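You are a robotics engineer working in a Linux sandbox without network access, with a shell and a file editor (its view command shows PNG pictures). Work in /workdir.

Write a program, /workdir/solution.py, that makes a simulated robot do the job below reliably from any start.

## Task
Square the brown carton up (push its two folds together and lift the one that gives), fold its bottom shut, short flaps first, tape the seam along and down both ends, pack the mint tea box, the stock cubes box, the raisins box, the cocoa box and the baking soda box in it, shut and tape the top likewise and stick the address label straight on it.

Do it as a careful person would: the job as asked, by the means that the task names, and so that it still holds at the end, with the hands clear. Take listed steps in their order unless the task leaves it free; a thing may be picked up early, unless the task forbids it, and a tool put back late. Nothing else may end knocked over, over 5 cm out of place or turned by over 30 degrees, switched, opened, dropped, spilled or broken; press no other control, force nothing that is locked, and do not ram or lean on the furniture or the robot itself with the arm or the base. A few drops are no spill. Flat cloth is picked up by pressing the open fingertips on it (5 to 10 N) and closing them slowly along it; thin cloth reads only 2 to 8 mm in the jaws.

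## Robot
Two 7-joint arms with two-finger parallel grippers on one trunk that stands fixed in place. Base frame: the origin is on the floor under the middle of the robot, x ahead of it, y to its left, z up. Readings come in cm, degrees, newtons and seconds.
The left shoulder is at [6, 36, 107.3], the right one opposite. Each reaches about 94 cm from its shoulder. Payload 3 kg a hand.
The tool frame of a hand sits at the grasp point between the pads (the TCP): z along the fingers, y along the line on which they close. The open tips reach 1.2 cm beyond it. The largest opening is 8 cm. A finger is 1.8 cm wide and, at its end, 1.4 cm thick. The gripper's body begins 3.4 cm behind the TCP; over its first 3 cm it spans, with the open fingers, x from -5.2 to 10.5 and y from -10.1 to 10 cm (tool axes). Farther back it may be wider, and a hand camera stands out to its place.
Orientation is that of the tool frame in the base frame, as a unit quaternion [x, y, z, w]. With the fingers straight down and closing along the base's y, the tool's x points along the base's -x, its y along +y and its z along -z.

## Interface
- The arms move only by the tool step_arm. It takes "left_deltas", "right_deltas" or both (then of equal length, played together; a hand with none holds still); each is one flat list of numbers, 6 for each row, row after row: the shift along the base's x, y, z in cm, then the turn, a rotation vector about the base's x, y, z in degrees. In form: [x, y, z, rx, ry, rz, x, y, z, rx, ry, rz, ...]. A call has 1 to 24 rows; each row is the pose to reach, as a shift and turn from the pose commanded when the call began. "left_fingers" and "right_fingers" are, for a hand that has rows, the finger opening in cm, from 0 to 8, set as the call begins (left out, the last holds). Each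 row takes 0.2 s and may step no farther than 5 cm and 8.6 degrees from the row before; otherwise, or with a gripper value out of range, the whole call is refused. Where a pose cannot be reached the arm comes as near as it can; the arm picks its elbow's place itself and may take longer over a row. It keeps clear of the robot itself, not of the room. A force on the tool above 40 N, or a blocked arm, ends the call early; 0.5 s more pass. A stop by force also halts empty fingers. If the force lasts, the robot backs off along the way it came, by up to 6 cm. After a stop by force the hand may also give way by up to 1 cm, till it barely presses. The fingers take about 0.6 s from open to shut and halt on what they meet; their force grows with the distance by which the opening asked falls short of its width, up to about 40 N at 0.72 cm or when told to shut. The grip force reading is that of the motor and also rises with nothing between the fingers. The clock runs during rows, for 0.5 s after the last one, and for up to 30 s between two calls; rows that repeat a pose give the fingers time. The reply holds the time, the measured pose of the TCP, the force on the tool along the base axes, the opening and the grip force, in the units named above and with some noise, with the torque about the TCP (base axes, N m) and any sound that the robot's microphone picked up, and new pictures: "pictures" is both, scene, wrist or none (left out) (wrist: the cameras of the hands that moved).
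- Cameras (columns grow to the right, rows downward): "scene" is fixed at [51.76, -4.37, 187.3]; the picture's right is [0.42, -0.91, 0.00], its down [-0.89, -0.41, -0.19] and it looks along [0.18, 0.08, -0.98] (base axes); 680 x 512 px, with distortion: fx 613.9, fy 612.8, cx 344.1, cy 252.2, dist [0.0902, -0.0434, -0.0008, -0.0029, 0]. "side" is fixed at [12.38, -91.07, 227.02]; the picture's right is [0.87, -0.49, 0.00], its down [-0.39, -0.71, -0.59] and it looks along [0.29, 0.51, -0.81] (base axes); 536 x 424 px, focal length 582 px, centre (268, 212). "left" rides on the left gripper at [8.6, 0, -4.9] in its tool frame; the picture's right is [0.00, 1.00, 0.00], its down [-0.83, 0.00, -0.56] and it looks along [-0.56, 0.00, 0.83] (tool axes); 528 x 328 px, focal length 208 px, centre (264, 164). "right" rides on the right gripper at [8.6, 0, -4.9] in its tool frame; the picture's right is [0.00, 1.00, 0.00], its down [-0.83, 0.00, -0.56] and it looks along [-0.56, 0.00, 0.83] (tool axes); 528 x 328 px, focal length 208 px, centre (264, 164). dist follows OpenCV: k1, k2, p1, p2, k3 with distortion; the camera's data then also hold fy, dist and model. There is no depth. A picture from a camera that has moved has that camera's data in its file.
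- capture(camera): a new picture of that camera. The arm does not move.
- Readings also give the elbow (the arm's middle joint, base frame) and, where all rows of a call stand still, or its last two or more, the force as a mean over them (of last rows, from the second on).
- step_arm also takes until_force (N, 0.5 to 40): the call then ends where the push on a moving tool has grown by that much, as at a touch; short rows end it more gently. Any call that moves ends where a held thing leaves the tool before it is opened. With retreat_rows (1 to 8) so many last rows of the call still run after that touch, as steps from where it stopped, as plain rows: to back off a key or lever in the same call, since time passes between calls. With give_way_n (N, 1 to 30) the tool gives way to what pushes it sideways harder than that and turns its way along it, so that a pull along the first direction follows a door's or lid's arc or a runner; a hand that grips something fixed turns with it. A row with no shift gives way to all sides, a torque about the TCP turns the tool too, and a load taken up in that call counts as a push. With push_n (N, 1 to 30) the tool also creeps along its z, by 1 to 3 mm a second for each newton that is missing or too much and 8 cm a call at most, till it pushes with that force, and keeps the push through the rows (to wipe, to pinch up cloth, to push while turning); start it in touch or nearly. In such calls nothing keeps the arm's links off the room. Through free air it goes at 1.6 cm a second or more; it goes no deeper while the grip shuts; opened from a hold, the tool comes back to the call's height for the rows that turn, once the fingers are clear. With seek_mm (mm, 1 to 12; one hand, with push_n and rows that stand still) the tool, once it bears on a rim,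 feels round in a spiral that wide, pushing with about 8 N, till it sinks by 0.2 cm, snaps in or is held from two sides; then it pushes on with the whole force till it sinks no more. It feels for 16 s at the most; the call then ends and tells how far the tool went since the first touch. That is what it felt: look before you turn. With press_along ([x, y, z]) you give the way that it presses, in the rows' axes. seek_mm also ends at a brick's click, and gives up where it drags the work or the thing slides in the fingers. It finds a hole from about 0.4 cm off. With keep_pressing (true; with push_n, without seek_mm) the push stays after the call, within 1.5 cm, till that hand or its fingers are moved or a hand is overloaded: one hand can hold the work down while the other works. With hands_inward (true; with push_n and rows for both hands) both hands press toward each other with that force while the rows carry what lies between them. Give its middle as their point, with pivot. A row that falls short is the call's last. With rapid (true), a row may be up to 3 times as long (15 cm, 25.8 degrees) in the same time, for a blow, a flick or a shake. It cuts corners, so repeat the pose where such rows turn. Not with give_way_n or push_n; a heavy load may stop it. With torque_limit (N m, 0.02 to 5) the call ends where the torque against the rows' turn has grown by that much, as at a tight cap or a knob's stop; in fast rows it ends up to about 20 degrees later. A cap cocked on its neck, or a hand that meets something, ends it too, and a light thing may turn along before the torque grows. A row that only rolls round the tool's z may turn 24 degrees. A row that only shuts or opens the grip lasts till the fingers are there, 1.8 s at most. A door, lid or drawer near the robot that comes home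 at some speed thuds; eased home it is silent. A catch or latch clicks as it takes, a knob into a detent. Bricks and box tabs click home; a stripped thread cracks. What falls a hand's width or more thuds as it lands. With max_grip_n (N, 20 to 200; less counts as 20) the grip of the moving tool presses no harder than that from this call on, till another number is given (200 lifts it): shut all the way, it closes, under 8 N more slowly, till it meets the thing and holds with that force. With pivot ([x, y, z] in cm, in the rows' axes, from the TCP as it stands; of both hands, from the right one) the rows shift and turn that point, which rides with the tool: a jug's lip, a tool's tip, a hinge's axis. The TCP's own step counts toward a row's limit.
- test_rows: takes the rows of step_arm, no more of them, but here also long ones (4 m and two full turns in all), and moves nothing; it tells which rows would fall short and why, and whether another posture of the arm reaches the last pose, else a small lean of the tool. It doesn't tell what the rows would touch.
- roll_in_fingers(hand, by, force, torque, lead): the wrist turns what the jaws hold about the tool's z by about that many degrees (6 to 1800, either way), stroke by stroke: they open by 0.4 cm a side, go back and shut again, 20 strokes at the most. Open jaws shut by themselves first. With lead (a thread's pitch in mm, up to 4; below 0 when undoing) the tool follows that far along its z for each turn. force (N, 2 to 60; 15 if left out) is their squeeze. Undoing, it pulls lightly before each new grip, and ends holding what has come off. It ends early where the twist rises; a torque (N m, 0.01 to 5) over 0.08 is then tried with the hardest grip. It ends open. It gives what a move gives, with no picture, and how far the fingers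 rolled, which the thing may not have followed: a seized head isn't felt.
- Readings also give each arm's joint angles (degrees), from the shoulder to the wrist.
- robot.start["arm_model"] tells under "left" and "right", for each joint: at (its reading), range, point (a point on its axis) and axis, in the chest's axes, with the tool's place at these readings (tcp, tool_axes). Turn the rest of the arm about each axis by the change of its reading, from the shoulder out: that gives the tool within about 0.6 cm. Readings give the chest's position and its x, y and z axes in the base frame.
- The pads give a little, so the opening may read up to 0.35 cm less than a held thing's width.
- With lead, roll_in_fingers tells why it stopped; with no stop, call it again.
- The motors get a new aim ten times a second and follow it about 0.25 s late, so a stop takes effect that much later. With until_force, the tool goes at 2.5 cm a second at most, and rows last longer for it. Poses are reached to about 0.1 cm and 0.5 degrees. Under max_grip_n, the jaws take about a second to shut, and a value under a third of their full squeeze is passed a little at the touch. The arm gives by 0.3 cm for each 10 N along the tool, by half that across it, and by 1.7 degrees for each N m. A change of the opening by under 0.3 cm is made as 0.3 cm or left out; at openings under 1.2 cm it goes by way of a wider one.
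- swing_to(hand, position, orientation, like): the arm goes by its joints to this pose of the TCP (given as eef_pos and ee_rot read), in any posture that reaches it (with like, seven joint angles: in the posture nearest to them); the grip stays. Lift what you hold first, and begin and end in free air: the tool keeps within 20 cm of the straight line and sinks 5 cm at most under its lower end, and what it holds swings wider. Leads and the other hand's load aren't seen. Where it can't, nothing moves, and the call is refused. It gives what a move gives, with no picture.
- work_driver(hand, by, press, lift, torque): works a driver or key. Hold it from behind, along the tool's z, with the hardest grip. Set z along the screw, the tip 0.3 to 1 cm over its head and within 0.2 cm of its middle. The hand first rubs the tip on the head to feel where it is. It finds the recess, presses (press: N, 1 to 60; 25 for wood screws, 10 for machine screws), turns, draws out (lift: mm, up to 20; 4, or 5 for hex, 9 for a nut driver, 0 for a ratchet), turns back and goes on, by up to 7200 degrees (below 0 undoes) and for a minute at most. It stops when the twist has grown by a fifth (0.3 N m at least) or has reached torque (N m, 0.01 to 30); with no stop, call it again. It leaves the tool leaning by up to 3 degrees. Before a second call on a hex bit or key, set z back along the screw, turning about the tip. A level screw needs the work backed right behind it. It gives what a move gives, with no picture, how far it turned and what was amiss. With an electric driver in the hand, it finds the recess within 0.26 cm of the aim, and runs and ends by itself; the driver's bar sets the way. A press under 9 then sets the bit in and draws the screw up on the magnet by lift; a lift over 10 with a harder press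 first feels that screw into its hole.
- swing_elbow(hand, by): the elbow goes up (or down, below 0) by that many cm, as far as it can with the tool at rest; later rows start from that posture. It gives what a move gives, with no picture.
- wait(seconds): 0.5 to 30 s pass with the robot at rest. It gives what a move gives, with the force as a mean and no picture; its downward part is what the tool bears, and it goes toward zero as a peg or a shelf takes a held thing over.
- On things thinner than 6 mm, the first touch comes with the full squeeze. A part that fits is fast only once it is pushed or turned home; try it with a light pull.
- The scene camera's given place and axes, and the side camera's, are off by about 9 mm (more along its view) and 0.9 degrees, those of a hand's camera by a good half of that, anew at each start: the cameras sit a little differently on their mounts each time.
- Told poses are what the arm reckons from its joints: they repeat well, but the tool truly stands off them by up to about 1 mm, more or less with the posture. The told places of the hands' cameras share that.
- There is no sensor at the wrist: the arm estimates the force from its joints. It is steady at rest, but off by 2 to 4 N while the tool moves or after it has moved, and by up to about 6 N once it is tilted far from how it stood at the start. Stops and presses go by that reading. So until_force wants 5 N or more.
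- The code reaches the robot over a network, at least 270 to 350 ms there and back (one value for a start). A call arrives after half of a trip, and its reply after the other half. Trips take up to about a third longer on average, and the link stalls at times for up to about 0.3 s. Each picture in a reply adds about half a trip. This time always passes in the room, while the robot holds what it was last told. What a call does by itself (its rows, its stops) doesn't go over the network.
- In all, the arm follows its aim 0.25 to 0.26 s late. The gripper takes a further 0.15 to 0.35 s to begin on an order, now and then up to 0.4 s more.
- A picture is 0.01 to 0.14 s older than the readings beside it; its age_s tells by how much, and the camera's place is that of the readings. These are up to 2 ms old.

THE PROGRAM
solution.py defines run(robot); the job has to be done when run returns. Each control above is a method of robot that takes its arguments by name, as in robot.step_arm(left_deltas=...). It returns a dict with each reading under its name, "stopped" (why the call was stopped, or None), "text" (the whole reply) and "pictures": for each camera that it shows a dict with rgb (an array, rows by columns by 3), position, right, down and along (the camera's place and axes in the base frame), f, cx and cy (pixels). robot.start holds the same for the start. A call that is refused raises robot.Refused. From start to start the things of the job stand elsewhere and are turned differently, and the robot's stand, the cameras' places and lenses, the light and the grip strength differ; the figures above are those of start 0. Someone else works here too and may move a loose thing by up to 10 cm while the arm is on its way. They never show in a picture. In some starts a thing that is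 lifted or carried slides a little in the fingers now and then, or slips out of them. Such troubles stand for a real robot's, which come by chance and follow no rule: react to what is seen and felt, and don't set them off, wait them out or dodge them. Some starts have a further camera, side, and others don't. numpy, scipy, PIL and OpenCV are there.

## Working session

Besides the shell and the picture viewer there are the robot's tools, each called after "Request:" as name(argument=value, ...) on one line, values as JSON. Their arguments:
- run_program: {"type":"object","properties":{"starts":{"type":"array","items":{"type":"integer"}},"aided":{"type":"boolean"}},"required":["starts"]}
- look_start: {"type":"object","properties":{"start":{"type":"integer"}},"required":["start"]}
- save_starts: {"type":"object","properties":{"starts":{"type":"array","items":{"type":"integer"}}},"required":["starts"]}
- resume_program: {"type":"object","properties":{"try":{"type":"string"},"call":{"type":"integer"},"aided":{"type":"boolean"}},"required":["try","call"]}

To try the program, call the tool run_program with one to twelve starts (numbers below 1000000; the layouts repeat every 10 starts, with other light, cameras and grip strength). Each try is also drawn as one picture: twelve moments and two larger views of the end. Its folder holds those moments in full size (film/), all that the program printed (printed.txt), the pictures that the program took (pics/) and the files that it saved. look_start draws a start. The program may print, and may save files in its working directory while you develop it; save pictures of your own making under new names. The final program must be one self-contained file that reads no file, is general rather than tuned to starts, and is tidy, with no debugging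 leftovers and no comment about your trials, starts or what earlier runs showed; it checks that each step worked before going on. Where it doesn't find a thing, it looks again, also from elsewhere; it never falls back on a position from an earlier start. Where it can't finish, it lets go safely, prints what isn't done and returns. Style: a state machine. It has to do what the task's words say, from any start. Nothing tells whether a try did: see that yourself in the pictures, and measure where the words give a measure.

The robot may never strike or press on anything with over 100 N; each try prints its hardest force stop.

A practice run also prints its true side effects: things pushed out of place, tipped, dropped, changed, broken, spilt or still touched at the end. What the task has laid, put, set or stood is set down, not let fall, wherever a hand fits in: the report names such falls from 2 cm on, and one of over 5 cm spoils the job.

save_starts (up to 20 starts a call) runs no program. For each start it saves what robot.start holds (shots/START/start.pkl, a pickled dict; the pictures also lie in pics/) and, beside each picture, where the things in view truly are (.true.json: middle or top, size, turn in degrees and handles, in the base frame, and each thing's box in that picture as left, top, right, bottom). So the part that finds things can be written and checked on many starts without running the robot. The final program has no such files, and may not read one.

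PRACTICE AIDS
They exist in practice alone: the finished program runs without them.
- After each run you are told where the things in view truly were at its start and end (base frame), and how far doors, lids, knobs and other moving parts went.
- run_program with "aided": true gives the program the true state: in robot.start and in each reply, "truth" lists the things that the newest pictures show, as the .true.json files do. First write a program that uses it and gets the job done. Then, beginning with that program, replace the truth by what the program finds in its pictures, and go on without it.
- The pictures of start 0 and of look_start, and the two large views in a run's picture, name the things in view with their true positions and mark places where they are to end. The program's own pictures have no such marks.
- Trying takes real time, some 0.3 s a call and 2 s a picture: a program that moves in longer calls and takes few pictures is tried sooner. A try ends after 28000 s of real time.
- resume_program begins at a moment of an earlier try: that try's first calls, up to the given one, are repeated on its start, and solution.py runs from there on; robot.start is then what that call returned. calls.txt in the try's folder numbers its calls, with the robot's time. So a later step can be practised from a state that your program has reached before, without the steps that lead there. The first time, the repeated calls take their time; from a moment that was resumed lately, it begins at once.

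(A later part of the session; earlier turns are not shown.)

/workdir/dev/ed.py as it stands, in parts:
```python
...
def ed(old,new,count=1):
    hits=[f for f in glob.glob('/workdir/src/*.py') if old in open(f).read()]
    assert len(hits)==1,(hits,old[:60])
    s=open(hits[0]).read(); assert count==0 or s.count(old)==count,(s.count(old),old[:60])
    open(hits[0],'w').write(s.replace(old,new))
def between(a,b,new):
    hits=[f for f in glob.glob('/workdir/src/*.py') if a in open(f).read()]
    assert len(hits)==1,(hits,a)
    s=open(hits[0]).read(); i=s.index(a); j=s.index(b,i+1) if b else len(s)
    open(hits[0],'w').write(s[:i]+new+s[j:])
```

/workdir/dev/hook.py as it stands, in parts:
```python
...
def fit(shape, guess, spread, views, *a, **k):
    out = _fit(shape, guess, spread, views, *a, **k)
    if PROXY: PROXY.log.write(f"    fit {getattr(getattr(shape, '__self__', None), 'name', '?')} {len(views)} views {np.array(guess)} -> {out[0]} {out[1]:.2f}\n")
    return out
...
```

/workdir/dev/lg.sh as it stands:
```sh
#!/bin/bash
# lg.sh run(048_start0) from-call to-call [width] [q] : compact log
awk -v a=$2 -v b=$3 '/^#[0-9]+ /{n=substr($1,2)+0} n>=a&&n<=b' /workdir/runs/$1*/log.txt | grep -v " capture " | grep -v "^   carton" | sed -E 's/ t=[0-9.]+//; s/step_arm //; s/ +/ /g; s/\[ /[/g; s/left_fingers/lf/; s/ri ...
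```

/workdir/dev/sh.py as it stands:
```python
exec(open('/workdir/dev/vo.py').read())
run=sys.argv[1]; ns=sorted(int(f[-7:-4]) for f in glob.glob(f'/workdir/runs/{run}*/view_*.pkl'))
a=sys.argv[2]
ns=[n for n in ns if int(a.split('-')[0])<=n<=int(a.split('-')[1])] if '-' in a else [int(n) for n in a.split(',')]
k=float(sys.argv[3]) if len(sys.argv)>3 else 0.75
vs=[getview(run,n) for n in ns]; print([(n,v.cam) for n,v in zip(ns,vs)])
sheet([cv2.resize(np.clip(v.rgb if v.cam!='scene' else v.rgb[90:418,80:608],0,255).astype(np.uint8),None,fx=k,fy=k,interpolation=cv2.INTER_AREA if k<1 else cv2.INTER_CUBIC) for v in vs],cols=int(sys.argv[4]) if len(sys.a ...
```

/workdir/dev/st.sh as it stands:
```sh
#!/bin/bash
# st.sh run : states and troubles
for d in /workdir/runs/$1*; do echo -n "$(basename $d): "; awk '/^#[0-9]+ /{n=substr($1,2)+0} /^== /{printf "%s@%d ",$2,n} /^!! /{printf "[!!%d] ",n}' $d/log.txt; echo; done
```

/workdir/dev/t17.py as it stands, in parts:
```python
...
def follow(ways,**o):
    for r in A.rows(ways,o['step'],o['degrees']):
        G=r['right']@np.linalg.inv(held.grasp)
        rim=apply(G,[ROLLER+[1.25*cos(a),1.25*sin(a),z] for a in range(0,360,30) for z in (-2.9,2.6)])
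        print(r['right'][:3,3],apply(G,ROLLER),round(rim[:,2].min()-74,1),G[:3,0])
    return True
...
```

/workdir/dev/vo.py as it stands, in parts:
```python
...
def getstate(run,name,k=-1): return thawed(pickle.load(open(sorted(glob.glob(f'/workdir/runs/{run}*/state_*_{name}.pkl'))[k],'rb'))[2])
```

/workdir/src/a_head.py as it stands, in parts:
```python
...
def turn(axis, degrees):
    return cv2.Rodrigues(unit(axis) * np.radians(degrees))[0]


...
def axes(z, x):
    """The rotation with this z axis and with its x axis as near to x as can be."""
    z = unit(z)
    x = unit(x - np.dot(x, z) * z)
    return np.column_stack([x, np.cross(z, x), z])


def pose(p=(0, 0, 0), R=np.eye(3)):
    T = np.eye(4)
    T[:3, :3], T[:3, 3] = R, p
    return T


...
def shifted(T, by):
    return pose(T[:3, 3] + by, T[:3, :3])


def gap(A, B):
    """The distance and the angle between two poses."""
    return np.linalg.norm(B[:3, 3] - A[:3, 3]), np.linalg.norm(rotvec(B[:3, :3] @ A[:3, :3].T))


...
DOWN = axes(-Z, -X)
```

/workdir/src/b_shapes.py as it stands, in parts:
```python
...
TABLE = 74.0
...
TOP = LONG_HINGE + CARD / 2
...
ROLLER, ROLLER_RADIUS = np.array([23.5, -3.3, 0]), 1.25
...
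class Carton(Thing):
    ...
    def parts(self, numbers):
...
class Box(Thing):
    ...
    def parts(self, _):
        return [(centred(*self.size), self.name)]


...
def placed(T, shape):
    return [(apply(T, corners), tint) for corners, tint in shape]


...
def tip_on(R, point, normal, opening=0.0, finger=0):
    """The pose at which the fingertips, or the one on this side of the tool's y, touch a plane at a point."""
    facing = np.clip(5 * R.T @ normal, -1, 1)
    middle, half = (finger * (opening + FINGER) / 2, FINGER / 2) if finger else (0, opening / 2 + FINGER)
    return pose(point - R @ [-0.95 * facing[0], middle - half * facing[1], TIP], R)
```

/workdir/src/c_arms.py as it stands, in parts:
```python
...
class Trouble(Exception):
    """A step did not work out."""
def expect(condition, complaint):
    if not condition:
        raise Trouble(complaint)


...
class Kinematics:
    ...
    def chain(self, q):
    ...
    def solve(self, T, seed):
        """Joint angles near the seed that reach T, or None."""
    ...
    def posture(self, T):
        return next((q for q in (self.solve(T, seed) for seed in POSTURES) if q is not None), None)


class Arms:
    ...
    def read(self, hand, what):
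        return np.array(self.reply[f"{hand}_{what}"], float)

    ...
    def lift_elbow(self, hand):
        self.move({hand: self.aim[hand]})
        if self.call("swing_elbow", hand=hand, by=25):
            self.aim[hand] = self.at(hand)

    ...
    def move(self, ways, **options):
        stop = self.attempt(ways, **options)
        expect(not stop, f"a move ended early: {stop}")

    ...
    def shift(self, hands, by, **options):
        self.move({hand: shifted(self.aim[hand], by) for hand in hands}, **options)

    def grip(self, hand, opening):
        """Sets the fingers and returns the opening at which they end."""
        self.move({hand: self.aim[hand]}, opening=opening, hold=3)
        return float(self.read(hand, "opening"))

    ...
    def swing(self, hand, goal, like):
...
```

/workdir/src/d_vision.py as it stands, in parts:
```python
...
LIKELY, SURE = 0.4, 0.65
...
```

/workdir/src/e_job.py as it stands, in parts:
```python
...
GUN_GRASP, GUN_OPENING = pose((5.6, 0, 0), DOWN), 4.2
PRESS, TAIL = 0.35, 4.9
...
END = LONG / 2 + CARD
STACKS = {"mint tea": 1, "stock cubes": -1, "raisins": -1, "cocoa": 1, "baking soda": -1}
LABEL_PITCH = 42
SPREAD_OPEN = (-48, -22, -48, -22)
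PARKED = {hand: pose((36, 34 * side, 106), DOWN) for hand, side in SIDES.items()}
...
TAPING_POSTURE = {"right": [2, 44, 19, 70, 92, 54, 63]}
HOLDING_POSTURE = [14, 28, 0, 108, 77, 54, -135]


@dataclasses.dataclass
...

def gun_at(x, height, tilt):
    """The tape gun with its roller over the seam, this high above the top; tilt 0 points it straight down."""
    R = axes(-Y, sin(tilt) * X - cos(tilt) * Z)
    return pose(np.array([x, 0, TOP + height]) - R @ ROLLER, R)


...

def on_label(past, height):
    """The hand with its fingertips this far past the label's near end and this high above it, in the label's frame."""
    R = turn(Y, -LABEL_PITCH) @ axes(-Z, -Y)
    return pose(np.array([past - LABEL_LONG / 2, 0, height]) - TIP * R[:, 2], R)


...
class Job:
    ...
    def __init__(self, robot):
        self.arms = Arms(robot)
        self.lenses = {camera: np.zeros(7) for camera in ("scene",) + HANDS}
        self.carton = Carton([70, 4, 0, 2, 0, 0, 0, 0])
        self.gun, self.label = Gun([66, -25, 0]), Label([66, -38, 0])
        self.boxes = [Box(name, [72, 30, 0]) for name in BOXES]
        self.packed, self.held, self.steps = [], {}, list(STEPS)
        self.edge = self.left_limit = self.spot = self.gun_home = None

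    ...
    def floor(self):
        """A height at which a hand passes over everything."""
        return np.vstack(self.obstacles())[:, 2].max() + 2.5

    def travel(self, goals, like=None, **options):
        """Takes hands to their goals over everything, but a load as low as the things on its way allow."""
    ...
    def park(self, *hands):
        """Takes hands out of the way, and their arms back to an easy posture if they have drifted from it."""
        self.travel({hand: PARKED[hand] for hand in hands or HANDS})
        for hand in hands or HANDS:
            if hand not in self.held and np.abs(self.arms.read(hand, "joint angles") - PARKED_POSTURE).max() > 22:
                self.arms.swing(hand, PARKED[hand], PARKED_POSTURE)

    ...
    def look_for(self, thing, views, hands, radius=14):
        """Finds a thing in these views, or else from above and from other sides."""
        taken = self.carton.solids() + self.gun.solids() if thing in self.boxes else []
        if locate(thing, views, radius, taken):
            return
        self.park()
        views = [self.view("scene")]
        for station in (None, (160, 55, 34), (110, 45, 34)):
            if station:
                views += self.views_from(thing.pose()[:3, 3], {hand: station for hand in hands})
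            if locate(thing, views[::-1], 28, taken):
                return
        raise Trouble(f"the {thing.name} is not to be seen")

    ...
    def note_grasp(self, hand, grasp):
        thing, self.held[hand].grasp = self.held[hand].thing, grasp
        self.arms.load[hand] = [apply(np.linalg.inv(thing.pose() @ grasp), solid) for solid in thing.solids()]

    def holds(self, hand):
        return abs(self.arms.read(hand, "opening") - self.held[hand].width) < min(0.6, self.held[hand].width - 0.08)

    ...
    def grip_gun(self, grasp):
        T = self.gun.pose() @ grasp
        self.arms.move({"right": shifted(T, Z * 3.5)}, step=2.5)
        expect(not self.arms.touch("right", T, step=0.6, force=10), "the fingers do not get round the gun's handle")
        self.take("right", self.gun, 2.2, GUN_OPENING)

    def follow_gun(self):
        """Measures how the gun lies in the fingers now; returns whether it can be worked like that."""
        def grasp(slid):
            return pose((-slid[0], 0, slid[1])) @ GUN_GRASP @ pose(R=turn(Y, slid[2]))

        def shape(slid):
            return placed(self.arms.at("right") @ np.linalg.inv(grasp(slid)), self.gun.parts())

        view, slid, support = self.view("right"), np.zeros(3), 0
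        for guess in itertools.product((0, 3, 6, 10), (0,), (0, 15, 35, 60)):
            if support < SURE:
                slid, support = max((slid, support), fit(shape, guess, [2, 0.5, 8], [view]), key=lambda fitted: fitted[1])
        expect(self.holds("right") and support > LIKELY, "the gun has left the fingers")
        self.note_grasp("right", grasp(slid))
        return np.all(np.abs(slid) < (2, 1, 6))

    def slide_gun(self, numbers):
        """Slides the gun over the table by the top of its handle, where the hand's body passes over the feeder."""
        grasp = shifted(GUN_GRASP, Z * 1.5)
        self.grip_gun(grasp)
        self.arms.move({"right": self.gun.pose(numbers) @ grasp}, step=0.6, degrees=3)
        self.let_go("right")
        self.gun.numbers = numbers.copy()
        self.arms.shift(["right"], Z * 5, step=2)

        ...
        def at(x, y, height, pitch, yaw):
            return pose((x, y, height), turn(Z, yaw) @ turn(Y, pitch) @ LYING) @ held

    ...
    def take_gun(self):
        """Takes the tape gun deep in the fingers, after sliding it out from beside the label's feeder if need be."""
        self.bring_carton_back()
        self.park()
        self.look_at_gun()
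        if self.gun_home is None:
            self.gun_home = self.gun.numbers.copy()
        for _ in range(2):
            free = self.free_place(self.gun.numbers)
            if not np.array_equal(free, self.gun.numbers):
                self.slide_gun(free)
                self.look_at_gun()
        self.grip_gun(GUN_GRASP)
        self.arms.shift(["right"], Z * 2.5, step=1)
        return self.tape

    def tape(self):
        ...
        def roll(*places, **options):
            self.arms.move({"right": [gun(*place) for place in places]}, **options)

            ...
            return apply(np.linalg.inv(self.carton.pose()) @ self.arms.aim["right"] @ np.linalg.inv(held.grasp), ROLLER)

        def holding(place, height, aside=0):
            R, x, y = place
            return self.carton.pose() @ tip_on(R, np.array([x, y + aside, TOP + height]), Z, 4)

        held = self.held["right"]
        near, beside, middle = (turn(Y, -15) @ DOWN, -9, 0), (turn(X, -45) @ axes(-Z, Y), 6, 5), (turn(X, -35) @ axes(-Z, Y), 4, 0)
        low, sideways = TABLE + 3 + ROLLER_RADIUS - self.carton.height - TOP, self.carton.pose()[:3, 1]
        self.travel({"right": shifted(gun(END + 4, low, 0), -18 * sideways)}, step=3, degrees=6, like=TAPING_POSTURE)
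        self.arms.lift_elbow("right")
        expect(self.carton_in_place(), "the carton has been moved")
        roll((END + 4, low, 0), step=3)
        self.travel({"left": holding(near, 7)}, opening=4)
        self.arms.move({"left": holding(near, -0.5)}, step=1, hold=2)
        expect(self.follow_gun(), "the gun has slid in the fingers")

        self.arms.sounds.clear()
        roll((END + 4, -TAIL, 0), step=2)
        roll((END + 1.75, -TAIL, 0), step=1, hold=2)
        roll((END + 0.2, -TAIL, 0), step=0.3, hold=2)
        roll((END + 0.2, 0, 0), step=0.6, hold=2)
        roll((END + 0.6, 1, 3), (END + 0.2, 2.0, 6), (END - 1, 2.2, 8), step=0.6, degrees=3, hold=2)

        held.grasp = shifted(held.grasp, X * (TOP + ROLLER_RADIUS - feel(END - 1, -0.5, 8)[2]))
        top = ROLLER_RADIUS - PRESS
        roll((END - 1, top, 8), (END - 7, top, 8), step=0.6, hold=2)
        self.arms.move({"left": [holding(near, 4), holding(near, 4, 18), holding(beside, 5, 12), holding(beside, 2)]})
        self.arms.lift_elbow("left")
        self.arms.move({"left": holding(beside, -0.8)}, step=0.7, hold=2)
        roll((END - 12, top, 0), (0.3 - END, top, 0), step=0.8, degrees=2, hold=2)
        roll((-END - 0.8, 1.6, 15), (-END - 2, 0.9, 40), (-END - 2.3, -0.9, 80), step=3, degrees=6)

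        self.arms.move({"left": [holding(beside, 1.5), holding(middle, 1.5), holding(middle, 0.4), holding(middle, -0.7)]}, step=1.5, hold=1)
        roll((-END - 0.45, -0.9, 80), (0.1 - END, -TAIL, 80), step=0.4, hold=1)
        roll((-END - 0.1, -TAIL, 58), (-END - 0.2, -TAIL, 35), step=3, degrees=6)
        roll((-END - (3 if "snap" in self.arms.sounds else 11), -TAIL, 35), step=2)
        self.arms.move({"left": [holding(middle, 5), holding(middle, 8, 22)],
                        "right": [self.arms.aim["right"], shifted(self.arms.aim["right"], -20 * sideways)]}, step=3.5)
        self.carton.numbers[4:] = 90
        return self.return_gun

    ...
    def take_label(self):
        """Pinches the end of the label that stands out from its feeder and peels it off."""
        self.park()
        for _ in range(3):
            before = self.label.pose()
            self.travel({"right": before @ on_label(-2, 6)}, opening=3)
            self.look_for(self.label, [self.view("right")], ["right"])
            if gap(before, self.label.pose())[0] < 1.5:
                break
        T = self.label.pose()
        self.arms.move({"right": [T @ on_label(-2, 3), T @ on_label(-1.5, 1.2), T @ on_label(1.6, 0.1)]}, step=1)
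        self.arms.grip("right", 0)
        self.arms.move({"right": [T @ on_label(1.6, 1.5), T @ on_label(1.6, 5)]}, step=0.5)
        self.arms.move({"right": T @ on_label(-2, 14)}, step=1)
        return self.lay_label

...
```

```bash
cd /workdir/dev; cat > p9.py <<'E'
A=job.arms
held=job.held["right"]
def gun(x,h,t): return job.carton.pose() @ gun_at(x,h,t) @ held.grasp
def holding(place, height, aside=0):
    R, x, y = place
    return job.carton.pose() @ tip_on(R, np.array([x, y + aside, TOP + height]), Z, 4)
near=(turn(Y, -15) @ DOWN, -9, 0)
A.shift(["right"],Z*5.5,step=2)
A.travel({"right": gun(END + 5, 4, 0)}, job.floor(), step=3, degrees=6, like=TAPING_POSTURE)
A.lift_elbow("right")
job.travel({"left": holding(near, 7)}, opening=4)
A.move({"left": holding(near, -0.5)}, step=1, hold=2)
A.move({"right":gun(END+4,-TAIL,0)},step=2)
A.sounds.clear()
def go(*p,**k):
    A.move({"right":[gun(*q) for q in p]},hold=2,**k)
    if p[-1][0]<END+1: print(p[-1][1],round(gap(A.at('right'),A.aim['right'])[1],2),*A.sounds,end=' | ')
    if A.sounds: raise Halt
for k in range(12):
    go((END+1.75,-TAIL,0),step=1,degrees=3)
    go((END+0.2,-TAIL,0),step=.3)
    go((END+0.2,-1,0),step=.6)
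raise Halt
E
./build.py resume=063_start29:96 patch=@p9.py
```

```text
/workdir/runs/063_start29/state_096_tape.pkl
```

Request:
resume_program(try="runs/063_start29", call=96)

```text
start 29: the program ran to its end; ended at 233 s after 10 calls; force stops 0; side effects: lp carton back bottom is still touched; lp carton front bottom is still touched; lp gun is still touched; picture: runs/080_start29/film.png
truly, at the start (base frame, cm): brown carton middle [71.0, 5.5, 74.2], turned -90.0 degrees; mint tea box middle [88.3, 26.6, 76.0], turned 0.0 degrees; brown carton inside top [66.5, 5.5, 81.8], turned -90.0 degrees; stock cubes box middle [63.3, 37.8, 75.3], turned -98.0 degrees; raisins box middle [73.5, 26.0, 75.6], turned -38.0 degrees; cocoa box middle [83.9, 36.7, 76.0], turned -64.0 degrees; baking soda box middle [89.7, 19.0, 75.5], turned -88.0 degrees; address label middle [61.5, -43.0, 81.5], turned -90.0 degrees; brown carton right bottom flap middle [62.5, -13.0, 74.4], turned to -0.0 degrees (shut 90.0, open 0.0); brown carton back bottom flap middle [62.1, -9.5, 75.1], turned to 0.0 degrees (shut 90.0, open 0.0); green tape gun middle [72.9, -29.5, 76.9], turned 0.0 degrees; brown carton right wall middle [71.0, -13.0, 74.4], turned to 2.0 degrees (shut 90.0, open 0.0); brown carton back wall middle [71.0, -9.5, 75.1], turned to 178.0 degrees (shut 90.0, open 0.0); label feeder middle [64.1, -43.0, 77.7], turned -90.0 degrees; brown carton right top flap middle [79.5, -13.0, 74.4], turned to -0.0 degrees (shut 90.0, open 0.0); brown carton back top flap middle [79.9, -9.5, 75.1], turned to 0.0 degrees (shut 90.0, open 0.0)
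truly, at the end (base frame, cm): brown carton middle [65.4, 6.3, 86.7], turned 172.0 degrees; mint tea box middle [88.3, 26.6, 76.0], turned 0.0 degrees; brown carton inside top [64.3, -1.3, 91.2], turned 172.0 degrees; stock cubes box middle [63.3, 37.8, 75.3], turned -98.0 degrees; raisins box middle [73.5, 26.0, 75.6], turned -38.0 degrees; cocoa box middle [83.9, 36.7, 76.0], turned -64.0 degrees; baking soda box middle [89.7, 19.0, 75.5], turned -88.0 degrees; address label middle [61.5, -43.0, 81.5], turned -90.0 degrees; brown carton right bottom flap middle [56.7, -0.4, 91.1], turned to 92.9 degrees (shut 90.0, open 0.0); green tape gun middle [80.8, -4.1, 101.5], turned -16.0 degrees; brown carton right wall middle [52.9, 0.3, 86.6], turned to 87.6 degrees (shut 90.0, open 0.0); brown carton back bottom flap middle [63.1, -5.1, 91.7], turned to 90.3 degrees (shut 90.0, open 0.0); brown carton front bottom flap middle [64.8, 2.5, 91.7], turned to 90.4 degrees (shut 90.0, open 0.0); brown carton back wall middle [62.6, -8.8, 86.7], turned to 92.4 degrees (shut 90.0, open 0.0); brown carton right top flap middle [53.0, 0.3, 78.1], turned to -0.0 degrees (shut 90.0, open 0.0); brown carton left bottom flap middle [71.3, -2.2, 91.2], turned to 93.9 degrees (shut 90.0, open 0.0)
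truly, parts that move: brown carton right bottom flap turns from 90 (shut) to 0 (open) degrees: -0 at the start, -0 to 92.9 on the way, 92.9 at the end; brown carton back bottom flap turns from 90 (shut) to 0 (open) degrees: 0 at the start, 0 to 90.3 on the way, 90.3 at the end; brown carton right wall turns from 90 (shut) to 0 (open) degrees: 2 at the start, 2 to 87.7 on the way, 87.6 at the end; brown carton back wall turns from 90 (shut) to 0 (open) degrees: 178 at the start, 92.3 to 178 on the way, 92.4 at the end; brown carton right top flap turns from 90 (shut) to 0 (open) degrees: -0 at the start, -0 to -0 on the way, -0 at the end; brown carton back top flap turns from 90 (shut) to 0 (open) degrees: 0 at the start, 0 to 1.3 on the way, 1.3 at the end; brown carton left top flap turns from 90 (shut) to 0 (open) degrees: 0 at the start, 0 to 0 on the way, 0 at the end; brown carton left wall turns from 90 (shut) to 0 (open) degrees: 87.6 at the start, 87.6 to 87.6 on the way, 87.6 at the end
-4.9 1.7 rip | halted
```

Request:
resume_program(try="runs/063_start29", call=96)

```text
start 29: the program ran to its end; ended at 233 s after 10 calls; force stops 0; side effects: lp carton back bottom is still touched; lp carton front bottom is still touched; lp gun is still touched; picture: runs/081_start29/film.png
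truly, at the start (base frame, cm): brown carton middle [71.0, 5.5, 74.2], turned -90.0 degrees; mint tea box middle [88.3, 26.6, 76.0], turned 0.0 degrees; brown carton inside top [66.5, 5.5, 81.8], turned -90.0 degrees; stock cubes box middle [63.3, 37.8, 75.3], turned -98.0 degrees; raisins box middle [73.5, 26.0, 75.6], turned -38.0 degrees; cocoa box middle [83.9, 36.7, 76.0], turned -64.0 degrees; baking soda box middle [89.7, 19.0, 75.5], turned -88.0 degrees; address label middle [61.5, -43.0, 81.5], turned -90.0 degrees; brown carton right bottom flap middle [62.5, -13.0, 74.4], turned to -0.0 degrees (shut 90.0, open 0.0); brown carton back bottom flap middle [62.1, -9.5, 75.1], turned to 0.0 degrees (shut 90.0, open 0.0); green tape gun middle [72.9, -29.5, 76.9], turned 0.0 degrees; brown carton right wall middle [71.0, -13.0, 74.4], turned to 2.0 degrees (shut 90.0, open 0.0); brown carton back wall middle [71.0, -9.5, 75.1], turned to 178.0 degrees (shut 90.0, open 0.0); label feeder middle [64.1, -43.0, 77.7], turned -90.0 degrees; brown carton right top flap middle [79.5, -13.0, 74.4], turned to -0.0 degrees (shut 90.0, open 0.0); brown carton back top flap middle [79.9, -9.5, 75.1], turned to 0.0 degrees (shut 90.0, open 0.0)
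truly, at the end (base frame, cm): brown carton middle [65.4, 6.2, 86.7], turned 172.0 degrees; mint tea box middle [88.3, 26.6, 76.0], turned 0.0 degrees; brown carton inside top [64.3, -1.4, 91.1], turned 172.0 degrees; stock cubes box middle [63.3, 37.8, 75.3], turned -98.0 degrees; raisins box middle [73.5, 26.0, 75.6], turned -38.0 degrees; cocoa box middle [83.9, 36.7, 76.0], turned -64.0 degrees; baking soda box middle [89.7, 19.0, 75.5], turned -88.0 degrees; address label middle [61.5, -43.0, 81.5], turned -90.0 degrees; brown carton right bottom flap middle [56.7, -0.4, 91.1], turned to 92.9 degrees (shut 90.0, open 0.0); green tape gun middle [80.8, -4.0, 101.5], turned -6.0 degrees; brown carton right wall middle [52.9, 0.2, 86.6], turned to 87.6 degrees (shut 90.0, open 0.0); brown carton back bottom flap middle [63.1, -5.1, 91.7], turned to 90.3 degrees (shut 90.0, open 0.0); brown carton front bottom flap middle [64.9, 2.4, 91.7], turned to 90.4 degrees (shut 90.0, open 0.0); brown carton back wall middle [62.6, -8.9, 86.7], turned to 92.4 degrees (shut 90.0, open 0.0); brown carton right top flap middle [53.0, 0.3, 78.1], turned to -0.0 degrees (shut 90.0, open 0.0); brown carton left bottom flap middle [71.3, -2.3, 91.1], turned to 93.9 degrees (shut 90.0, open 0.0)
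truly, parts that move: brown carton right bottom flap turns from 90 (shut) to 0 (open) degrees: -0 at the start, -0 to 92.9 on the way, 92.9 at the end; brown carton back bottom flap turns from 90 (shut) to 0 (open) degrees: 0 at the start, 0 to 90.3 on the way, 90.3 at the end; brown carton right wall turns from 90 (shut) to 0 (open) degrees: 2 at the start, 2 to 87.6 on the way, 87.6 at the end; brown carton back wall turns from 90 (shut) to 0 (open) degrees: 178 at the start, 92.4 to 178 on the way, 92.4 at the end; brown carton right top flap turns from 90 (shut) to 0 (open) degrees: -0 at the start, -0 to -0 on the way, -0 at the end; brown carton back top flap turns from 90 (shut) to 0 (open) degrees: 0 at the start, 0 to 1.3 on the way, 1.3 at the end; brown carton left top flap turns from 90 (shut) to 0 (open) degrees: 0 at the start, 0 to 0 on the way, 0 at the end; brown carton left wall turns from 90 (shut) to 0 (open) degrees: 87.6 at the start, 87.6 to 87.6 on the way, 87.6 at the end
-4.9 1.98 rip | halted
```

```bash
cd /workdir/dev; ./st.sh 063_start20; ./lg.sh 063_start20 98 128 170 | grep -v "^#[0-9]* |l\|swing_el" | cut -c1-190; echo; ./lg.sh 063_start25 345 358 260 q
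```

```text
063_start20: survey@0 make_room@14 slide_flat@14 make_room@24 slide_flat@24 square_up@24 stand_up@41 fold_short_flaps@60 fold_long_flaps@70 take_gun@81 tape@88 return_gun@114 check_tape@120 [!!129] 
#98 |r p=[82.3 -4.0 104.5] F=[2.2 2.9 -3.3] 
#99 |r p=[81.0 -3.9 104.5] F=[6.1 3.0 -4.1] heard: rip
#100 |r p=[81.0 -3.8 109.5] F=[6.2 3.1 -3.2] heard: rip
#101 |r p=[77.2 -3.2 111.9] F=[3.3 3.1 -3.0] heard: rip
#102 until_force=6 |r p=[77.3 -3.2 110.8] F=[3.9 2.8 -1.9] stopped in row 15 TOUCH
#103 |r p=[71.4 -2.3 110.7] F=[5.0 1.3 4.6] 
#108 |r p=[58.5 -0.2 110.8] F=[3.9 3.3 12.9] heard: rip
#109 |r p=[36.4 3.1 97.4] F=[3.2 1.9 4.7] heard: rip
#111 |r p=[38.7 2.8 93.5] F=[2.0 3.3 7.0] heard: rip
#112 |r p=[46.9 1.9 104.0] F=[-19.5 3.1 25.7] heard: rip, rip
#113 |r p=[37.0 3.1 103.6] F=[3.4 2.3 13.2] heard: rip
== return_gun
#116 |r p=[77.2 -24.1 83.5] F=[0.1 0.3 -4.1] 
#117 |r p=[77.4 -24.0 80.2] F=[1.3 0.5 -1.9] 
#118 until_force=7 |r p=[77.3 -24.0 76.7] F=[0.6 0.7 -2.3] stopped in row 20 TOUCH
#119 rf=4.2 |r p=[77.2 -24.1 76.7] F=[-0.2 0.3 0.6] 
#120 |r p=[77.3 -24.0 81.7] F=[0.0 0.3 0.3] 
== check_tape
 fit carton 3 views [66.2 -1.3 -8.9 87.8 90.0 90.0 90.0 90.0] -> [67.2 2.2 -10.1 87.7 91.8 90.0 89.9 90.0] 0.05
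 fit carton 1 views [66.2 -1.3 -8.9 87.8 90.0 90.0 90.0 90.0] -> [66.2 -1.3 -8.9 87.8 90.0 90.0 90.0 90.0] 0.00
 fit carton 1 views [45.2 -9.8 -53.9 87.8 90.0 90.0 90.0 90.0] -> [44.9 -12.6 -52.2 87.4 90.0 90.0 90.0 90.0] 0.22
 fit carton 1 views [44.7 -5.3 36.1 87.8 90.0 90.0 90.0 90.0] -> [44.2 -5.9 37.4 88.9 89.1 90.0 90.0 90.0] 0.28
 fit carton 1 views [44.7 -14.3 -18.9 87.8 90.0 90.0 90.0 90.0] -> [44.7 -14.3 -18.9 87.8 90.0 90.0 90.0 90.0] 0.00

== take_label
#346 |l p=[36.0 33.9 106.0] F=[0.9 -0.1 1.0] q=[8, -46, -4, 160, -3, 66, 7] |r p=[36.0 -34.0 105.9] F=[0.9 -0.4 2.1] q=[-10, -47, 13, 161, 11, 66, -5] 
#347 |l p=[36.0 34.0 106.] F=[1.1 -0.1 0.9] q=[8, -46, -4, 160, -3, 66, 7] |r p=[36.0 -34.0 105.9] F=[1.2 -0.7 2.0] q=[-10, -47, 13, 161, 11, 66, -5] 
#348 rf=3.0 |r p=[36.0 -34.0 105.9] F=[0.6 -0.4 1.8] q=[-10, -47, 13, 161, 10, 66, -5] 
#349 swing_to hand=right |r p=[53.3 -46.0 96.2] F=[1.3 -2.2 2.9] q=[40, 3, -68, 156, -53, -25, -60] 
#350 |r p=[53.4 -37.9 90.6] F=[0.0 0.6 2.0] q=[-23, 10, 20, 162, 0, -33, -95] right hand OOR: row 4 (row 4: joint 6 at its end ; short by 2.1 cm and 1.0 degrees)
!! a move ended early: out of reach
#351 |l p=[36.0 34.0 106.] F=[1.3 -2.4 -0.2] q=[8, -46, -4, 160, -3, 66, 7] |r p=[53.4 -37.9 91.1] F=[0.2 -0.1 1.7] q=[-24, 9, 20, 162, -1, -32, -94] 
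#352 |l p=[36.0 34.0 106.] F=[1.4 -2.4 -0.3] q=[8, -46, -4, 160, -3, 66, 7] 
#353 |r p=[53.4 -37.9 96.0] F=[1.3 -0.9 2.5] q=[-27, -3, 20, 163, -15, -22, -80] 
#354 swing_to hand=right |r p=[36.0 -42.0 106.] F=[1.0 -1.1 1.9] q=[-5, -45, -6, 160, -4, 65, -7] 
#355 |r p=[36.0 -34.0 106.1] F=[1.0 -1.7 2.6] q=[1, -46, 3, 161, 2, 66, 2] 
#356 |l p=[57.6 14.9 100.6] F=[1.0 -3.2 -0.3] q=[31, 2, -11, 129, 16, 41, -59] |r p=[53.6 -14.8 100.6] F=[1.1 0.8 1.6] q=[21, -4, 2, 138, 12, 35, -38] 
```

```bash
cd /workdir/dev; cat > t18.py <<'E'
exec(open('/workdir/dev/vo.py').read())
rng=np.random.default_rng(0)
for s in range(20,30):
    job=getstate(f'063_start{s}','make_room',0); K=job.arms.kinematics['right']; T=job.label.pose()
    way=[T@on_label(*a) for a in ((-2,6),(-2,3),(1.6,.1),(1.6,5),(-2,14))]
    print(s,job.label.numbers,job.gun.numbers,job.spot,job.edge,[None if q is None else q.round() for q in [K.posture(way[2])]])
    if s in (25,26,29,28):
        for seed in ([-30,30,60,130,90,40,-150],[-40,40,70,130,120,40,-180],[40,40,-70,130,-120,40,0],[-20,20,50,140,130,30,-190],[20,20,-50,140,-130,30,30],[60,60,-80,140,-100,50,-30]):
            q=K.solve(way[0],seed); e=K.follow(way,q) if q is not None else None
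            print('    ',None if q is None else q.round(),None if e is None else e.round(), None if q is None else K.chain(np.radians(q))[1][3])
print(np.degrees(K.low),np.degrees(K.high))
E
python3 t18.py; ./lg.sh 063_start28 405 440 200 q | grep -A8 take_label | head -12
```

```text
20 [ 62.38 -39.4  -10.84] [ 70.91 -23.51  -3.22] [ 65.25  -1.   -12.  ] 55.75 [array([  -5.,   21.,    1.,  132., -161.,   15.,   76.])]
21 [ 74.23 -33.27  -4.62] [ 61.17 -17.76  -6.42] [ 60.88   4.24 -12.  ] 50.75 [array([ 31.,  42., -32., 128., -18., -28., -52.])]
22 [ 65.02 -48.6   -0.14] [ 68.57 -34.57  -1.88] [ 65.5  -1.  -12. ] 56.0 [None]
23 [ 61.06 -27.64  -0.5 ] [ 63.18 -16.02   0.02] [ 60.5    5.98 -12.  ] 51.0 [array([  11.,   20.,   -2.,  134., -159.,   16.,   77.])]
24 [ 61.29 -32.66  -0.31] [ 63.53 -21.14   1.09] [ 62.57   0.86 -12.  ] 51.0 [array([ -23.,   21.,   23.,  135., -161.,   17.,   66.])]
25 [ 61.83 -37.85   0.36] [ 63.81 -26.25   0.84] [ 63.5  -1.  -12. ] 51.25 [array([ -52.,   28.,   43.,  134., -161.,   17.,   50.])]
     None None None
     [ -95.  -33.  104.  147.  138.   25. -201.] None [ 15.62 -17.94 132.79]
     [  89.  -36. -105.  146. -140.   22.   16.] [  68.  -18.  -82.  145. -128.    5.   16.] [ 13.8  -56.22 131.73]
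     None None None
     [ -70.   16.   61.  141. -160.   11.   53.] [-115.    6.  107.  138. -161.   -2.   61.] [ 17.2  -45.55 136.47]
     [  89.  -36. -105.  146. -140.   22.   15.] [  68.  -18.  -82.  145. -127.    6.   15.] [ 13.74 -56.36 131.63]
26 [ 63.02 -39.1    5.82] [ 59.67 -25.29  -0.67] [ 63.5  -1.  -12. ] 51.25 [None]
     None None None
     None None None
     [  97.  -31. -113.  139. -150.   11.   24.] [  82.  -16.  -97.  137. -146.   -3.   30.] [ 15.71 -53.86 132.85]
     None None None
     [ -77.   25.   63.  137. -161.    8.   41.] [ -95.   14.   83.  135. -159.   -4.   47.] [ 17.02 -50.54 134.38]
     [  87.  -44. -107.  143. -137.   19.   -1.] [  75.  -26.  -93.  144. -121.    5.   -4.] [ 12.61 -60.07 128.36]
27 [ 66.29 -38.82  -9.31] [ 69.01 -24.39  -1.7 ] [ 65.5  -1.  -12. ] 56.0 [array([  -7.,   25.,    3.,  124., -159.,   12.,   72.])]
28 [ 66.84 -38.83 -16.17] [ 67.93 -22.93  -1.61] [ 63.47  -0.93 -12.  ] 50.75 [array([   6.,   26.,   -9.,  123., -147.,   12.,   71.])]
     None None None
     None None None
     [  25.   16.  -28.  131. -144.    7.   69.] [  64.    8.  -73.  136. -114.   -0.   35.] [ 21.65 -32.93 135.78]
     None None None
     [  30.   16.  -32.  131. -146.    6.   73.] [  68.   14.  -76.  132. -128.   -5.   54.] [ 21.73 -32.06 135.63]
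     [ 63.  36. -65. 150. -25. -30. -33.] None [ 22.49 -20.44 130.79]
29 [ 61.37 -42.62  -0.39] [ 63.51 -30.94   0.04] [ 63.5  -1.  -12. ] 51.0 [None]
     None None None
     None None None
     [  92.  -27. -111.  142. -153.   12.   32.] [  69.  -12.  -85.  139. -154.   -2.   44.] [ 14.28 -52.48 134.26]
     None None None
     [ -82.   22.   66.  141. -161.   10.   45.] [-110.   11.   96.  138. -161.   -3.   53.] [ 15.43 -49.78 135.37]
     [  82.  -41. -105.  146. -139.   21.    6.] [  66.  -24.  -87.  146. -125.    6.    4.] [ 10.71 -59.21 129.8 ]
[-161.  -96. -161.   36. -161.  -30.  -inf] [161.  88. 161. 171. 161. 176.  inf]
```

```bash
cd /workdir/dev; cat > t18.py <<'E'
exec(open('/workdir/dev/vo.py').read())
for s in (23,29,22,21):
    job=getstate(f'063_start{s}','make_room',0); K=job.arms.kinematics['right']; T=job.label.pose(); K.low[5]=-2
    for LABEL_PITCH in (42,34,30,26):
        out=[]
        q=[0,10,0,150,0,-10,-90]
        for a in ((-2,6),(-2,3),(1.6,.1),(1.6,5),(-2,14)):
            q=K.solve(T@on_label(*a),q); out.append(q[[3,5]].round().tolist())
        print(s,job.label.numbers,LABEL_PITCH,out,q.round())
E
python3 t18.py; ./st.sh 063_start28; grep -l "press_label" ../runs/*/log.txt | tr '\n' ' '
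```

```text
23 [ 61.06 -27.64  -0.5 ] 42 [[160.0, -37.0], [159.0, -42.0], [151.0, -42.0], [154.0, -35.0], [160.0, -24.0]] [  37.   -1.  -12.  160.   44.  -24. -113.]
23 [ 61.06 -27.64  -0.5 ] 34 [[159.0, -23.0], [158.0, -28.0], [150.0, -28.0], [153.0, -21.0], [138.0, -17.0]] [   9.    2.   17.  138.  120.  -17. -189.]
063_start28: survey@0 make_room@14 [!!18] make_room@19 slide_flat@42 make_room@52 slide_flat@52 square_up@52 stand_up@69 fold_short_flaps@88 fold_long_flaps@98 take_gun@109 tape@116 return_gun@142 check_tape@146 turn_over@156 spread_flaps@175 pack@194 [!!202] pack@209 pack@219 pack@231 pack@241 pack@252 fold_short_flaps@267 [!!271] fold_short_flaps@276 [!!280] fold_short_flaps@291 fold_long_flaps@301 take_gun@313 tape@336 return_gun@362 check_tape@366 take_label@376 lay_label@383 press_label@390 
../runs/047_start1/log.txt ../runs/048_start8/log.txt ../runs/063_start28/log.txt Traceback (most recent call last):
  File "/workdir/dev/t18.py", line 8, in <module>
    q=K.solve(T@on_label(*a),q); out.append(q[[3,5]].round().tolist())
                                            ~^^^^^^^
TypeError: 'NoneType' object is not subscriptable
```

```bash
cd /workdir/dev; ./lg.sh 063_start28 376 392 200 q | sed -E 's/\|l p=[^|]*//; s/ F=\[[^]]*\]//'; python3 sh.py 063_start28 378-396 0.7 3
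```

```text
== take_label
#377 |r p=[36.0 -33.9 106.0] q=[-10, -48, 13, 161, 11, 66, -5] hardest press of base, trunk or arm so far: 46 N ; 
#378 rf=3.0 |r p=[58.7 -36.4 88.4] q=[-70, 29, 66, 139, -125, 30, 27] hardest press of base, trunk or arm so far: 46 N ; stops so far: 3, the hardest at 45 N
 fit label 1 views [66.8 -38.8 -16.2] -> [66.4 -39.0 -16.0] 0.87
#380 |r p=[61.6 -37.7 82.5] q=[-63, 42, 56, 132, -133, 36, 26] hardest press of base, trunk or arm so far: 46 N ; stops so far: 3, the hardest at 45 N
#381 rf=0.0 |r p=[61.4 -37.6 82.9] q=[-63, 42, 57, 133, -134, 36, 27] hardest press of base, trunk or arm so far: 46 N ; stops so far: 3, the hardest at 45 N
#382 |r p=[61.6 -37.6 87.4] q=[-66, 34, 61, 134, -125, 31, 23] hardest press of base, trunk or arm so far: 46 N ; stops so far: 3, the hardest at 45 N
#383 |r p=[58.2 -36.6 96.4] q=[-83, 5, 76, 140, -109, 10, 23] hardest press of base, trunk or arm so far: 46 N ; stops so far: 3, the hardest at 45 N
== lay_label
#384 |r p=[59.8 3.4 97.3] q=[-14, 38, 65, 111, -90, 63, 18] hardest press of base, trunk or arm so far: 46 N ; stops so far: 3, the hardest at 45 N
 fit carton 1 views [63.7 -1.0 -12.6 92.3 90.0 90.0 90.0 90.0] -> [63.7 -0.9 -12.6 92.3 90.0 90.0 90.0 90.0] 0.86
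#386 |r p=[60.4 3.3 88.0] q=[-8, 47, 56, 110, -100, 61, 26] hardest press of base, trunk or arm so far: 46 N ; stops so far: 3, the hardest at 45 N
#387 |r p=[60.2 3.3 87.6] q=[-7, 47, 56, 110, -100, 61, 26] hardest press of base, trunk or arm so far: 46 N ; stops so far: 3, the hardest at 45 N
#388 rf=2.0 |r p=[60.2 3.3 87.6] q=[-7, 47, 56, 110, -100, 61, 26] hardest press of base, trunk or arm so far: 46 N ; stops so far: 3, the hardest at 45 N
#389 |r p=[55.1 4.5 88.2] q=[-7, 44, 59, 116, -98, 63, 31] hardest press of base, trunk or arm so far: 46 N ; stops so far: 3, the hardest at 45 N
#390 |r p=[50.3 5.5 93.4] q=[-10, 36, 67, 122, -90, 65, 31] hardest press of base, trunk or arm so far: 46 N ; stops so far: 3, the hardest at 45 N
== press_label
#391 |r p=[52.1 -13.6 100.5] q=[-70, 47, 99, 136, -56, 53, 16] hardest press of base, trunk or arm so far: 46 N ;
[(379, 'right'), (385, 'scene'), (392, 'left'), (393, 'right'), (394, 'scene')]
```

View /workdir/v/a.png

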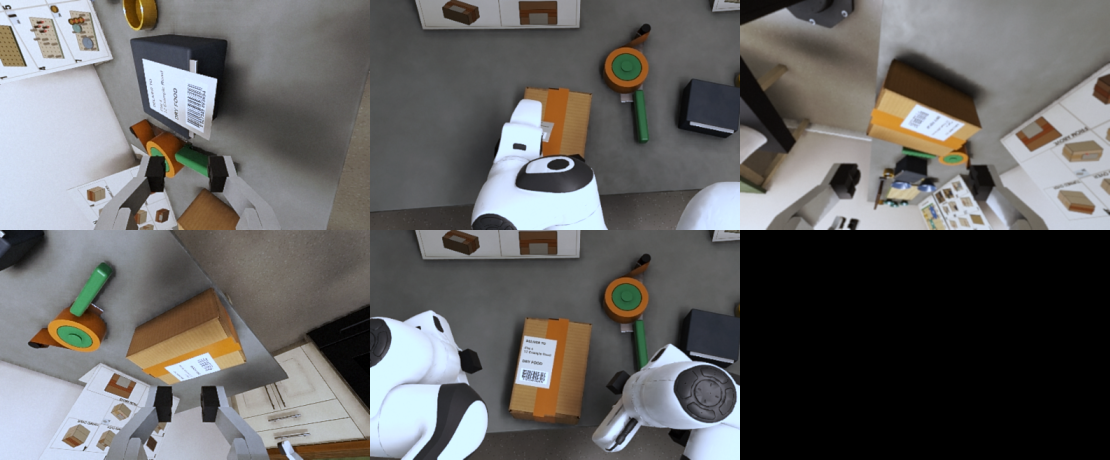

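```bash
cd /workdir/dev; cat ed.py; cat > e40.py <<'E'
from ed import *
ed('LABEL_PITCH = 42\n','PINCH_PITCH, LAY_PITCH = 30, 42\n')
ed('HOLDING_POSTURE = [14, 28, 0, 108, 77, 54, -135]\n','HOLDING_POSTURE = [14, 28, 0, 108, 77, 54, -135]\nLABEL_POSTURE = [0, 5, 0, 155, 0, -20, -90]\n')
ed('def on_label(past, height):','def on_label(past, height, pitch=LAY_PITCH):')
ed('R = turn(Y, -LABEL_PITCH) @ axes(-Z, -Y)','R = turn(Y, -pitch) @ axes(-Z, -Y)')
ed('self.edge = self.left_limit = self.spot = self.gun_home = None','self.edge = self.left_limit = self.spot = self.gun_home = self.gun_unslid = None')
between('    def follow_gun(self):','    def slide_gun(self',
'''    def gun_slide(self):
        """How far the gun seems to have slid in the fingers: along its handle, out of them, and round their line."""
        def shape(slid):
            return placed(self.arms.at("right") @ np.linalg.inv(gun_grasp(slid)), self.gun.parts())

        view, slid, support = self.view("right"), np.zeros(3), 0
        for guess in itertools.product((0, 3, 6, 10), (0,), (0, 15, 35, 60)):
            if support < SURE:
                slid, support = max((slid, support), fit(shape, guess, [2, 0.5, 8], [view]), key=lambda fitted: fitted[1])
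        expect(self.holds("right") and support > LIKELY, "the gun has left the fingers")
        return slid

    def follow_gun(self):
        """Notes how the gun lies in the fingers now; returns whether it can be worked like that."""
        slid = self.gun_slide() - self.gun_unslid
        self.note_grasp("right", gun_grasp(slid))
        return np.all(np.abs(slid) < (2, 1, 6))

''')
ed('def gun_at(x, height, tilt):','''def gun_grasp(slid):
    return pose((-slid[0], 0, slid[1])) @ GUN_GRASP @ pose(R=turn(Y, slid[2]))


def gun_at(x, height, tilt):''')
ed('''        self.grip_gun(GUN_GRASP)
''','''        self.grip_gun(GUN_GRASP)
        self.gun_unslid = self.gun_slide()
''')
ed('''        low, sideways = TABLE + 3 + ROLLER_RADIUS - self.carton.height - TOP, self.carton.pose()[:3, 1]
        self.travel({"right": shifted(gun(END + 4, low, 0), -18 * sideways)}, step=3, degrees=6, like=TAPING_POSTURE)
''','''        self.travel({"right": shifted(gun(END + 4, -TAIL, 0), -18 * self.carton.pose()[:3, 1])}, step=3, degrees=6, like=TAPING_POSTURE)
''')
ed('        roll((END + 4, low, 0), step=3)\n','        roll((END + 4, -TAIL, 0), step=3)\n')
ed('''        roll((END + 4, -TAIL, 0), step=2)
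        roll((END + 1.75''','''        roll((END + 1.75''')
ed('''        roll((END + 0.2, 0, 0), step=0.6, hold=2)
''','''        if "rip" not in self.arms.sounds:
            roll((END + 4, -TAIL, 0), step=2)
            raise Trouble("the tape does not stick")
        roll((END + 0.2, 0, 0), step=0.6, hold=2)
''')
ed('''        self.arms.move({"left": [holding(middle, 5), holding(middle, 8, 22)],
                        "right": [self.arms.aim["right"], shifted(self.arms.aim["right"], -20 * sideways)]}, step=3.5)
''','''        self.arms.move({"left": [holding(middle, 5), holding(middle, 8, 22)]}, step=3.5)
''')
between('''        self.park()
        for _ in range(3):
            before = self.label.pose()''','''        return self.lay_label''','''        def pinch(past, height):
            return self.label.pose() @ on_label(past, height, PINCH_PITCH)

        self.park()
        self.arms.swing("right", self.label.pose() @ on_label(-2, 14), LABEL_POSTURE)
        self.arms.move({"right": pinch(-2, 6)}, step=2, opening=3)
        self.look_for(self.label, [self.view("right")], ["right"])
        if gap(self.arms.aim["right"], pinch(-2, 6))[0] > 1.5:
            return self.take_label
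        self.arms.move({"right": [pinch(-2, 3), pinch(-1.5, 1.0), pinch(-0.5, 0.1), pinch(1.6, 0.1)]}, step=1)
        self.arms.grip("right", 0)
        self.arms.move({"right": [pinch(1.6, 1.5), pinch(1.6, 5)]}, step=0.5)
        self.arms.move({"right": self.label.pose() @ on_label(-2, 14)}, step=1)
        self.view("right")
''')
E
python3 e40.py; ./build.py resume=063_start29:412
```

```text
import glob
def ed(old,new,count=1):
    hits=[f for f in glob.glob('/workdir/src/*.py') if old in open(f).read()]
    assert len(hits)==1,(hits,old[:60])
    s=open(hits[0]).read(); assert count==0 or s.count(old)==count,(s.count(old),old[:60])
    open(hits[0],'w').write(s.replace(old,new))
def between(a,b,new):
    hits=[f for f in glob.glob('/workdir/src/*.py') if a in open(f).read()]
    assert len(hits)==1,(hits,a)
    s=open(hits[0]).read(); i=s.index(a); j=s.index(b,i+1) if b else len(s)
    open(hits[0],'w').write(s[:i]+new+s[j:])
/workdir/runs/063_start29/state_412_take_label.pkl
```

Request:
resume_program(try="runs/063_start29", call=412, aided=true)

```text
start 29: the program ran to its end; ended at 1067 s after 58 calls; force stops 3, the hardest at 42 N; side effects: lp label is still touched; picture: runs/082_start29/film.png
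truly, at the start (base frame, cm): brown carton middle [71.0, 5.5, 74.2], turned -90.0 degrees; mint tea box middle [88.3, 26.6, 76.0], turned 0.0 degrees; brown carton inside top [66.5, 5.5, 81.8], turned -90.0 degrees; stock cubes box middle [63.3, 37.8, 75.3], turned -98.0 degrees; raisins box middle [73.5, 26.0, 75.6], turned -38.0 degrees; cocoa box middle [83.9, 36.7, 76.0], turned -64.0 degrees; baking soda box middle [89.7, 19.0, 75.5], turned -88.0 degrees; address label middle [61.5, -43.0, 81.5], turned -90.0 degrees; brown carton right bottom flap middle [62.5, -13.0, 74.4], turned to -0.0 degrees (shut 90.0, open 0.0); brown carton back bottom flap middle [62.1, -9.5, 75.1], turned to 0.0 degrees (shut 90.0, open 0.0); green tape gun middle [72.9, -29.5, 76.9], turned 0.0 degrees; brown carton right wall middle [71.0, -13.0, 74.4], turned to 2.0 degrees (shut 90.0, open 0.0); brown carton back wall middle [71.0, -9.5, 75.1], turned to 178.0 degrees (shut 90.0, open 0.0); label feeder middle [64.1, -43.0, 77.7], turned -90.0 degrees; brown carton right top flap middle [79.5, -13.0, 74.4], turned to -0.0 degrees (shut 90.0, open 0.0); brown carton back top flap middle [79.9, -9.5, 75.1], turned to 0.0 degrees (shut 90.0, open 0.0)
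truly, at the end (base frame, cm): brown carton middle [73.1, 8.6, 86.6], turned 91.0 degrees; mint tea box middle [88.3, 26.6, 76.0], turned 0.0 degrees; brown carton inside top [65.4, 8.4, 91.1], turned 91.0 degrees; stock cubes box middle [63.3, 37.8, 75.3], turned -98.0 degrees; raisins box middle [73.5, 26.0, 75.6], turned -38.0 degrees; cocoa box middle [83.9, 36.7, 76.0], turned -64.0 degrees; baking soda box middle [89.7, 19.0, 75.5], turned -88.0 degrees; address label middle [35.6, -34.0, 100.7], turned 180.0 degrees; brown carton back bottom flap middle [60.8, 9.0, 94.0], turned to 53.4 degrees (shut 90.0, open 0.0); brown carton right bottom flap middle [65.1, 16.1, 91.1], turned to 93.0 degrees (shut 90.0, open 0.0); brown carton right wall middle [65.2, 19.9, 86.6], turned to 87.4 degrees (shut 90.0, open 0.0); brown carton back wall middle [57.7, 8.9, 86.6], turned to 92.6 degrees (shut 90.0, open 0.0); label feeder middle [62.4, -43.1, 77.7], turned -84.0 degrees; brown carton right top flap middle [65.2, 19.9, 78.2], turned to -0.0 degrees (shut 90.0, open 0.0); brown carton back top flap middle [57.7, 8.9, 77.8], turned to -0.0 degrees (shut 90.0, open 0.0); brown carton front bottom flap middle [70.1, 8.5, 94.0], turned to 53.2 degrees (shut 90.0, open 0.0)
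truly, parts that move: brown carton right bottom flap turns from 90 (shut) to 0 (open) degrees: -0 at the start, -0 to 94.4 on the way, 93 at the end; brown carton back bottom flap turns from 90 (shut) to 0 (open) degrees: 0 at the start, 0 to 90.5 on the way, 53.4 at the end; brown carton right wall turns from 90 (shut) to 0 (open) degrees: 2 at the start, 2 to 92.4 on the way, 87.4 at the end; brown carton back wall turns from 90 (shut) to 0 (open) degrees: 178 at the start, 87.6 to 178 on the way, 92.6 at the end; brown carton right top flap turns from 90 (shut) to 0 (open) degrees: -0 at the start, -0 to -0 on the way, -0 at the end; brown carton back top flap turns from 90 (shut) to 0 (open) degrees: 0 at the start, 0 to 1.9 on the way, -0 at the end; brown carton left top flap turns from 90 (shut) to 0 (open) degrees: 0 at the start, 0 to 0 on the way, -0 at the end; brown carton left wall turns from 90 (shut) to 0 (open) degrees: 87.6 at the start, 87.4 to 92.4 on the way, 87.4 at the end
lay_label: a swing ended early: refused: it found no way there; nothing moved
lay_label: the right arm does not reach that far
lay_label: the right arm does not reach that far
lay_label: the right arm does not reach that far
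Giving up: too many tries
Not done: stick the label on
```

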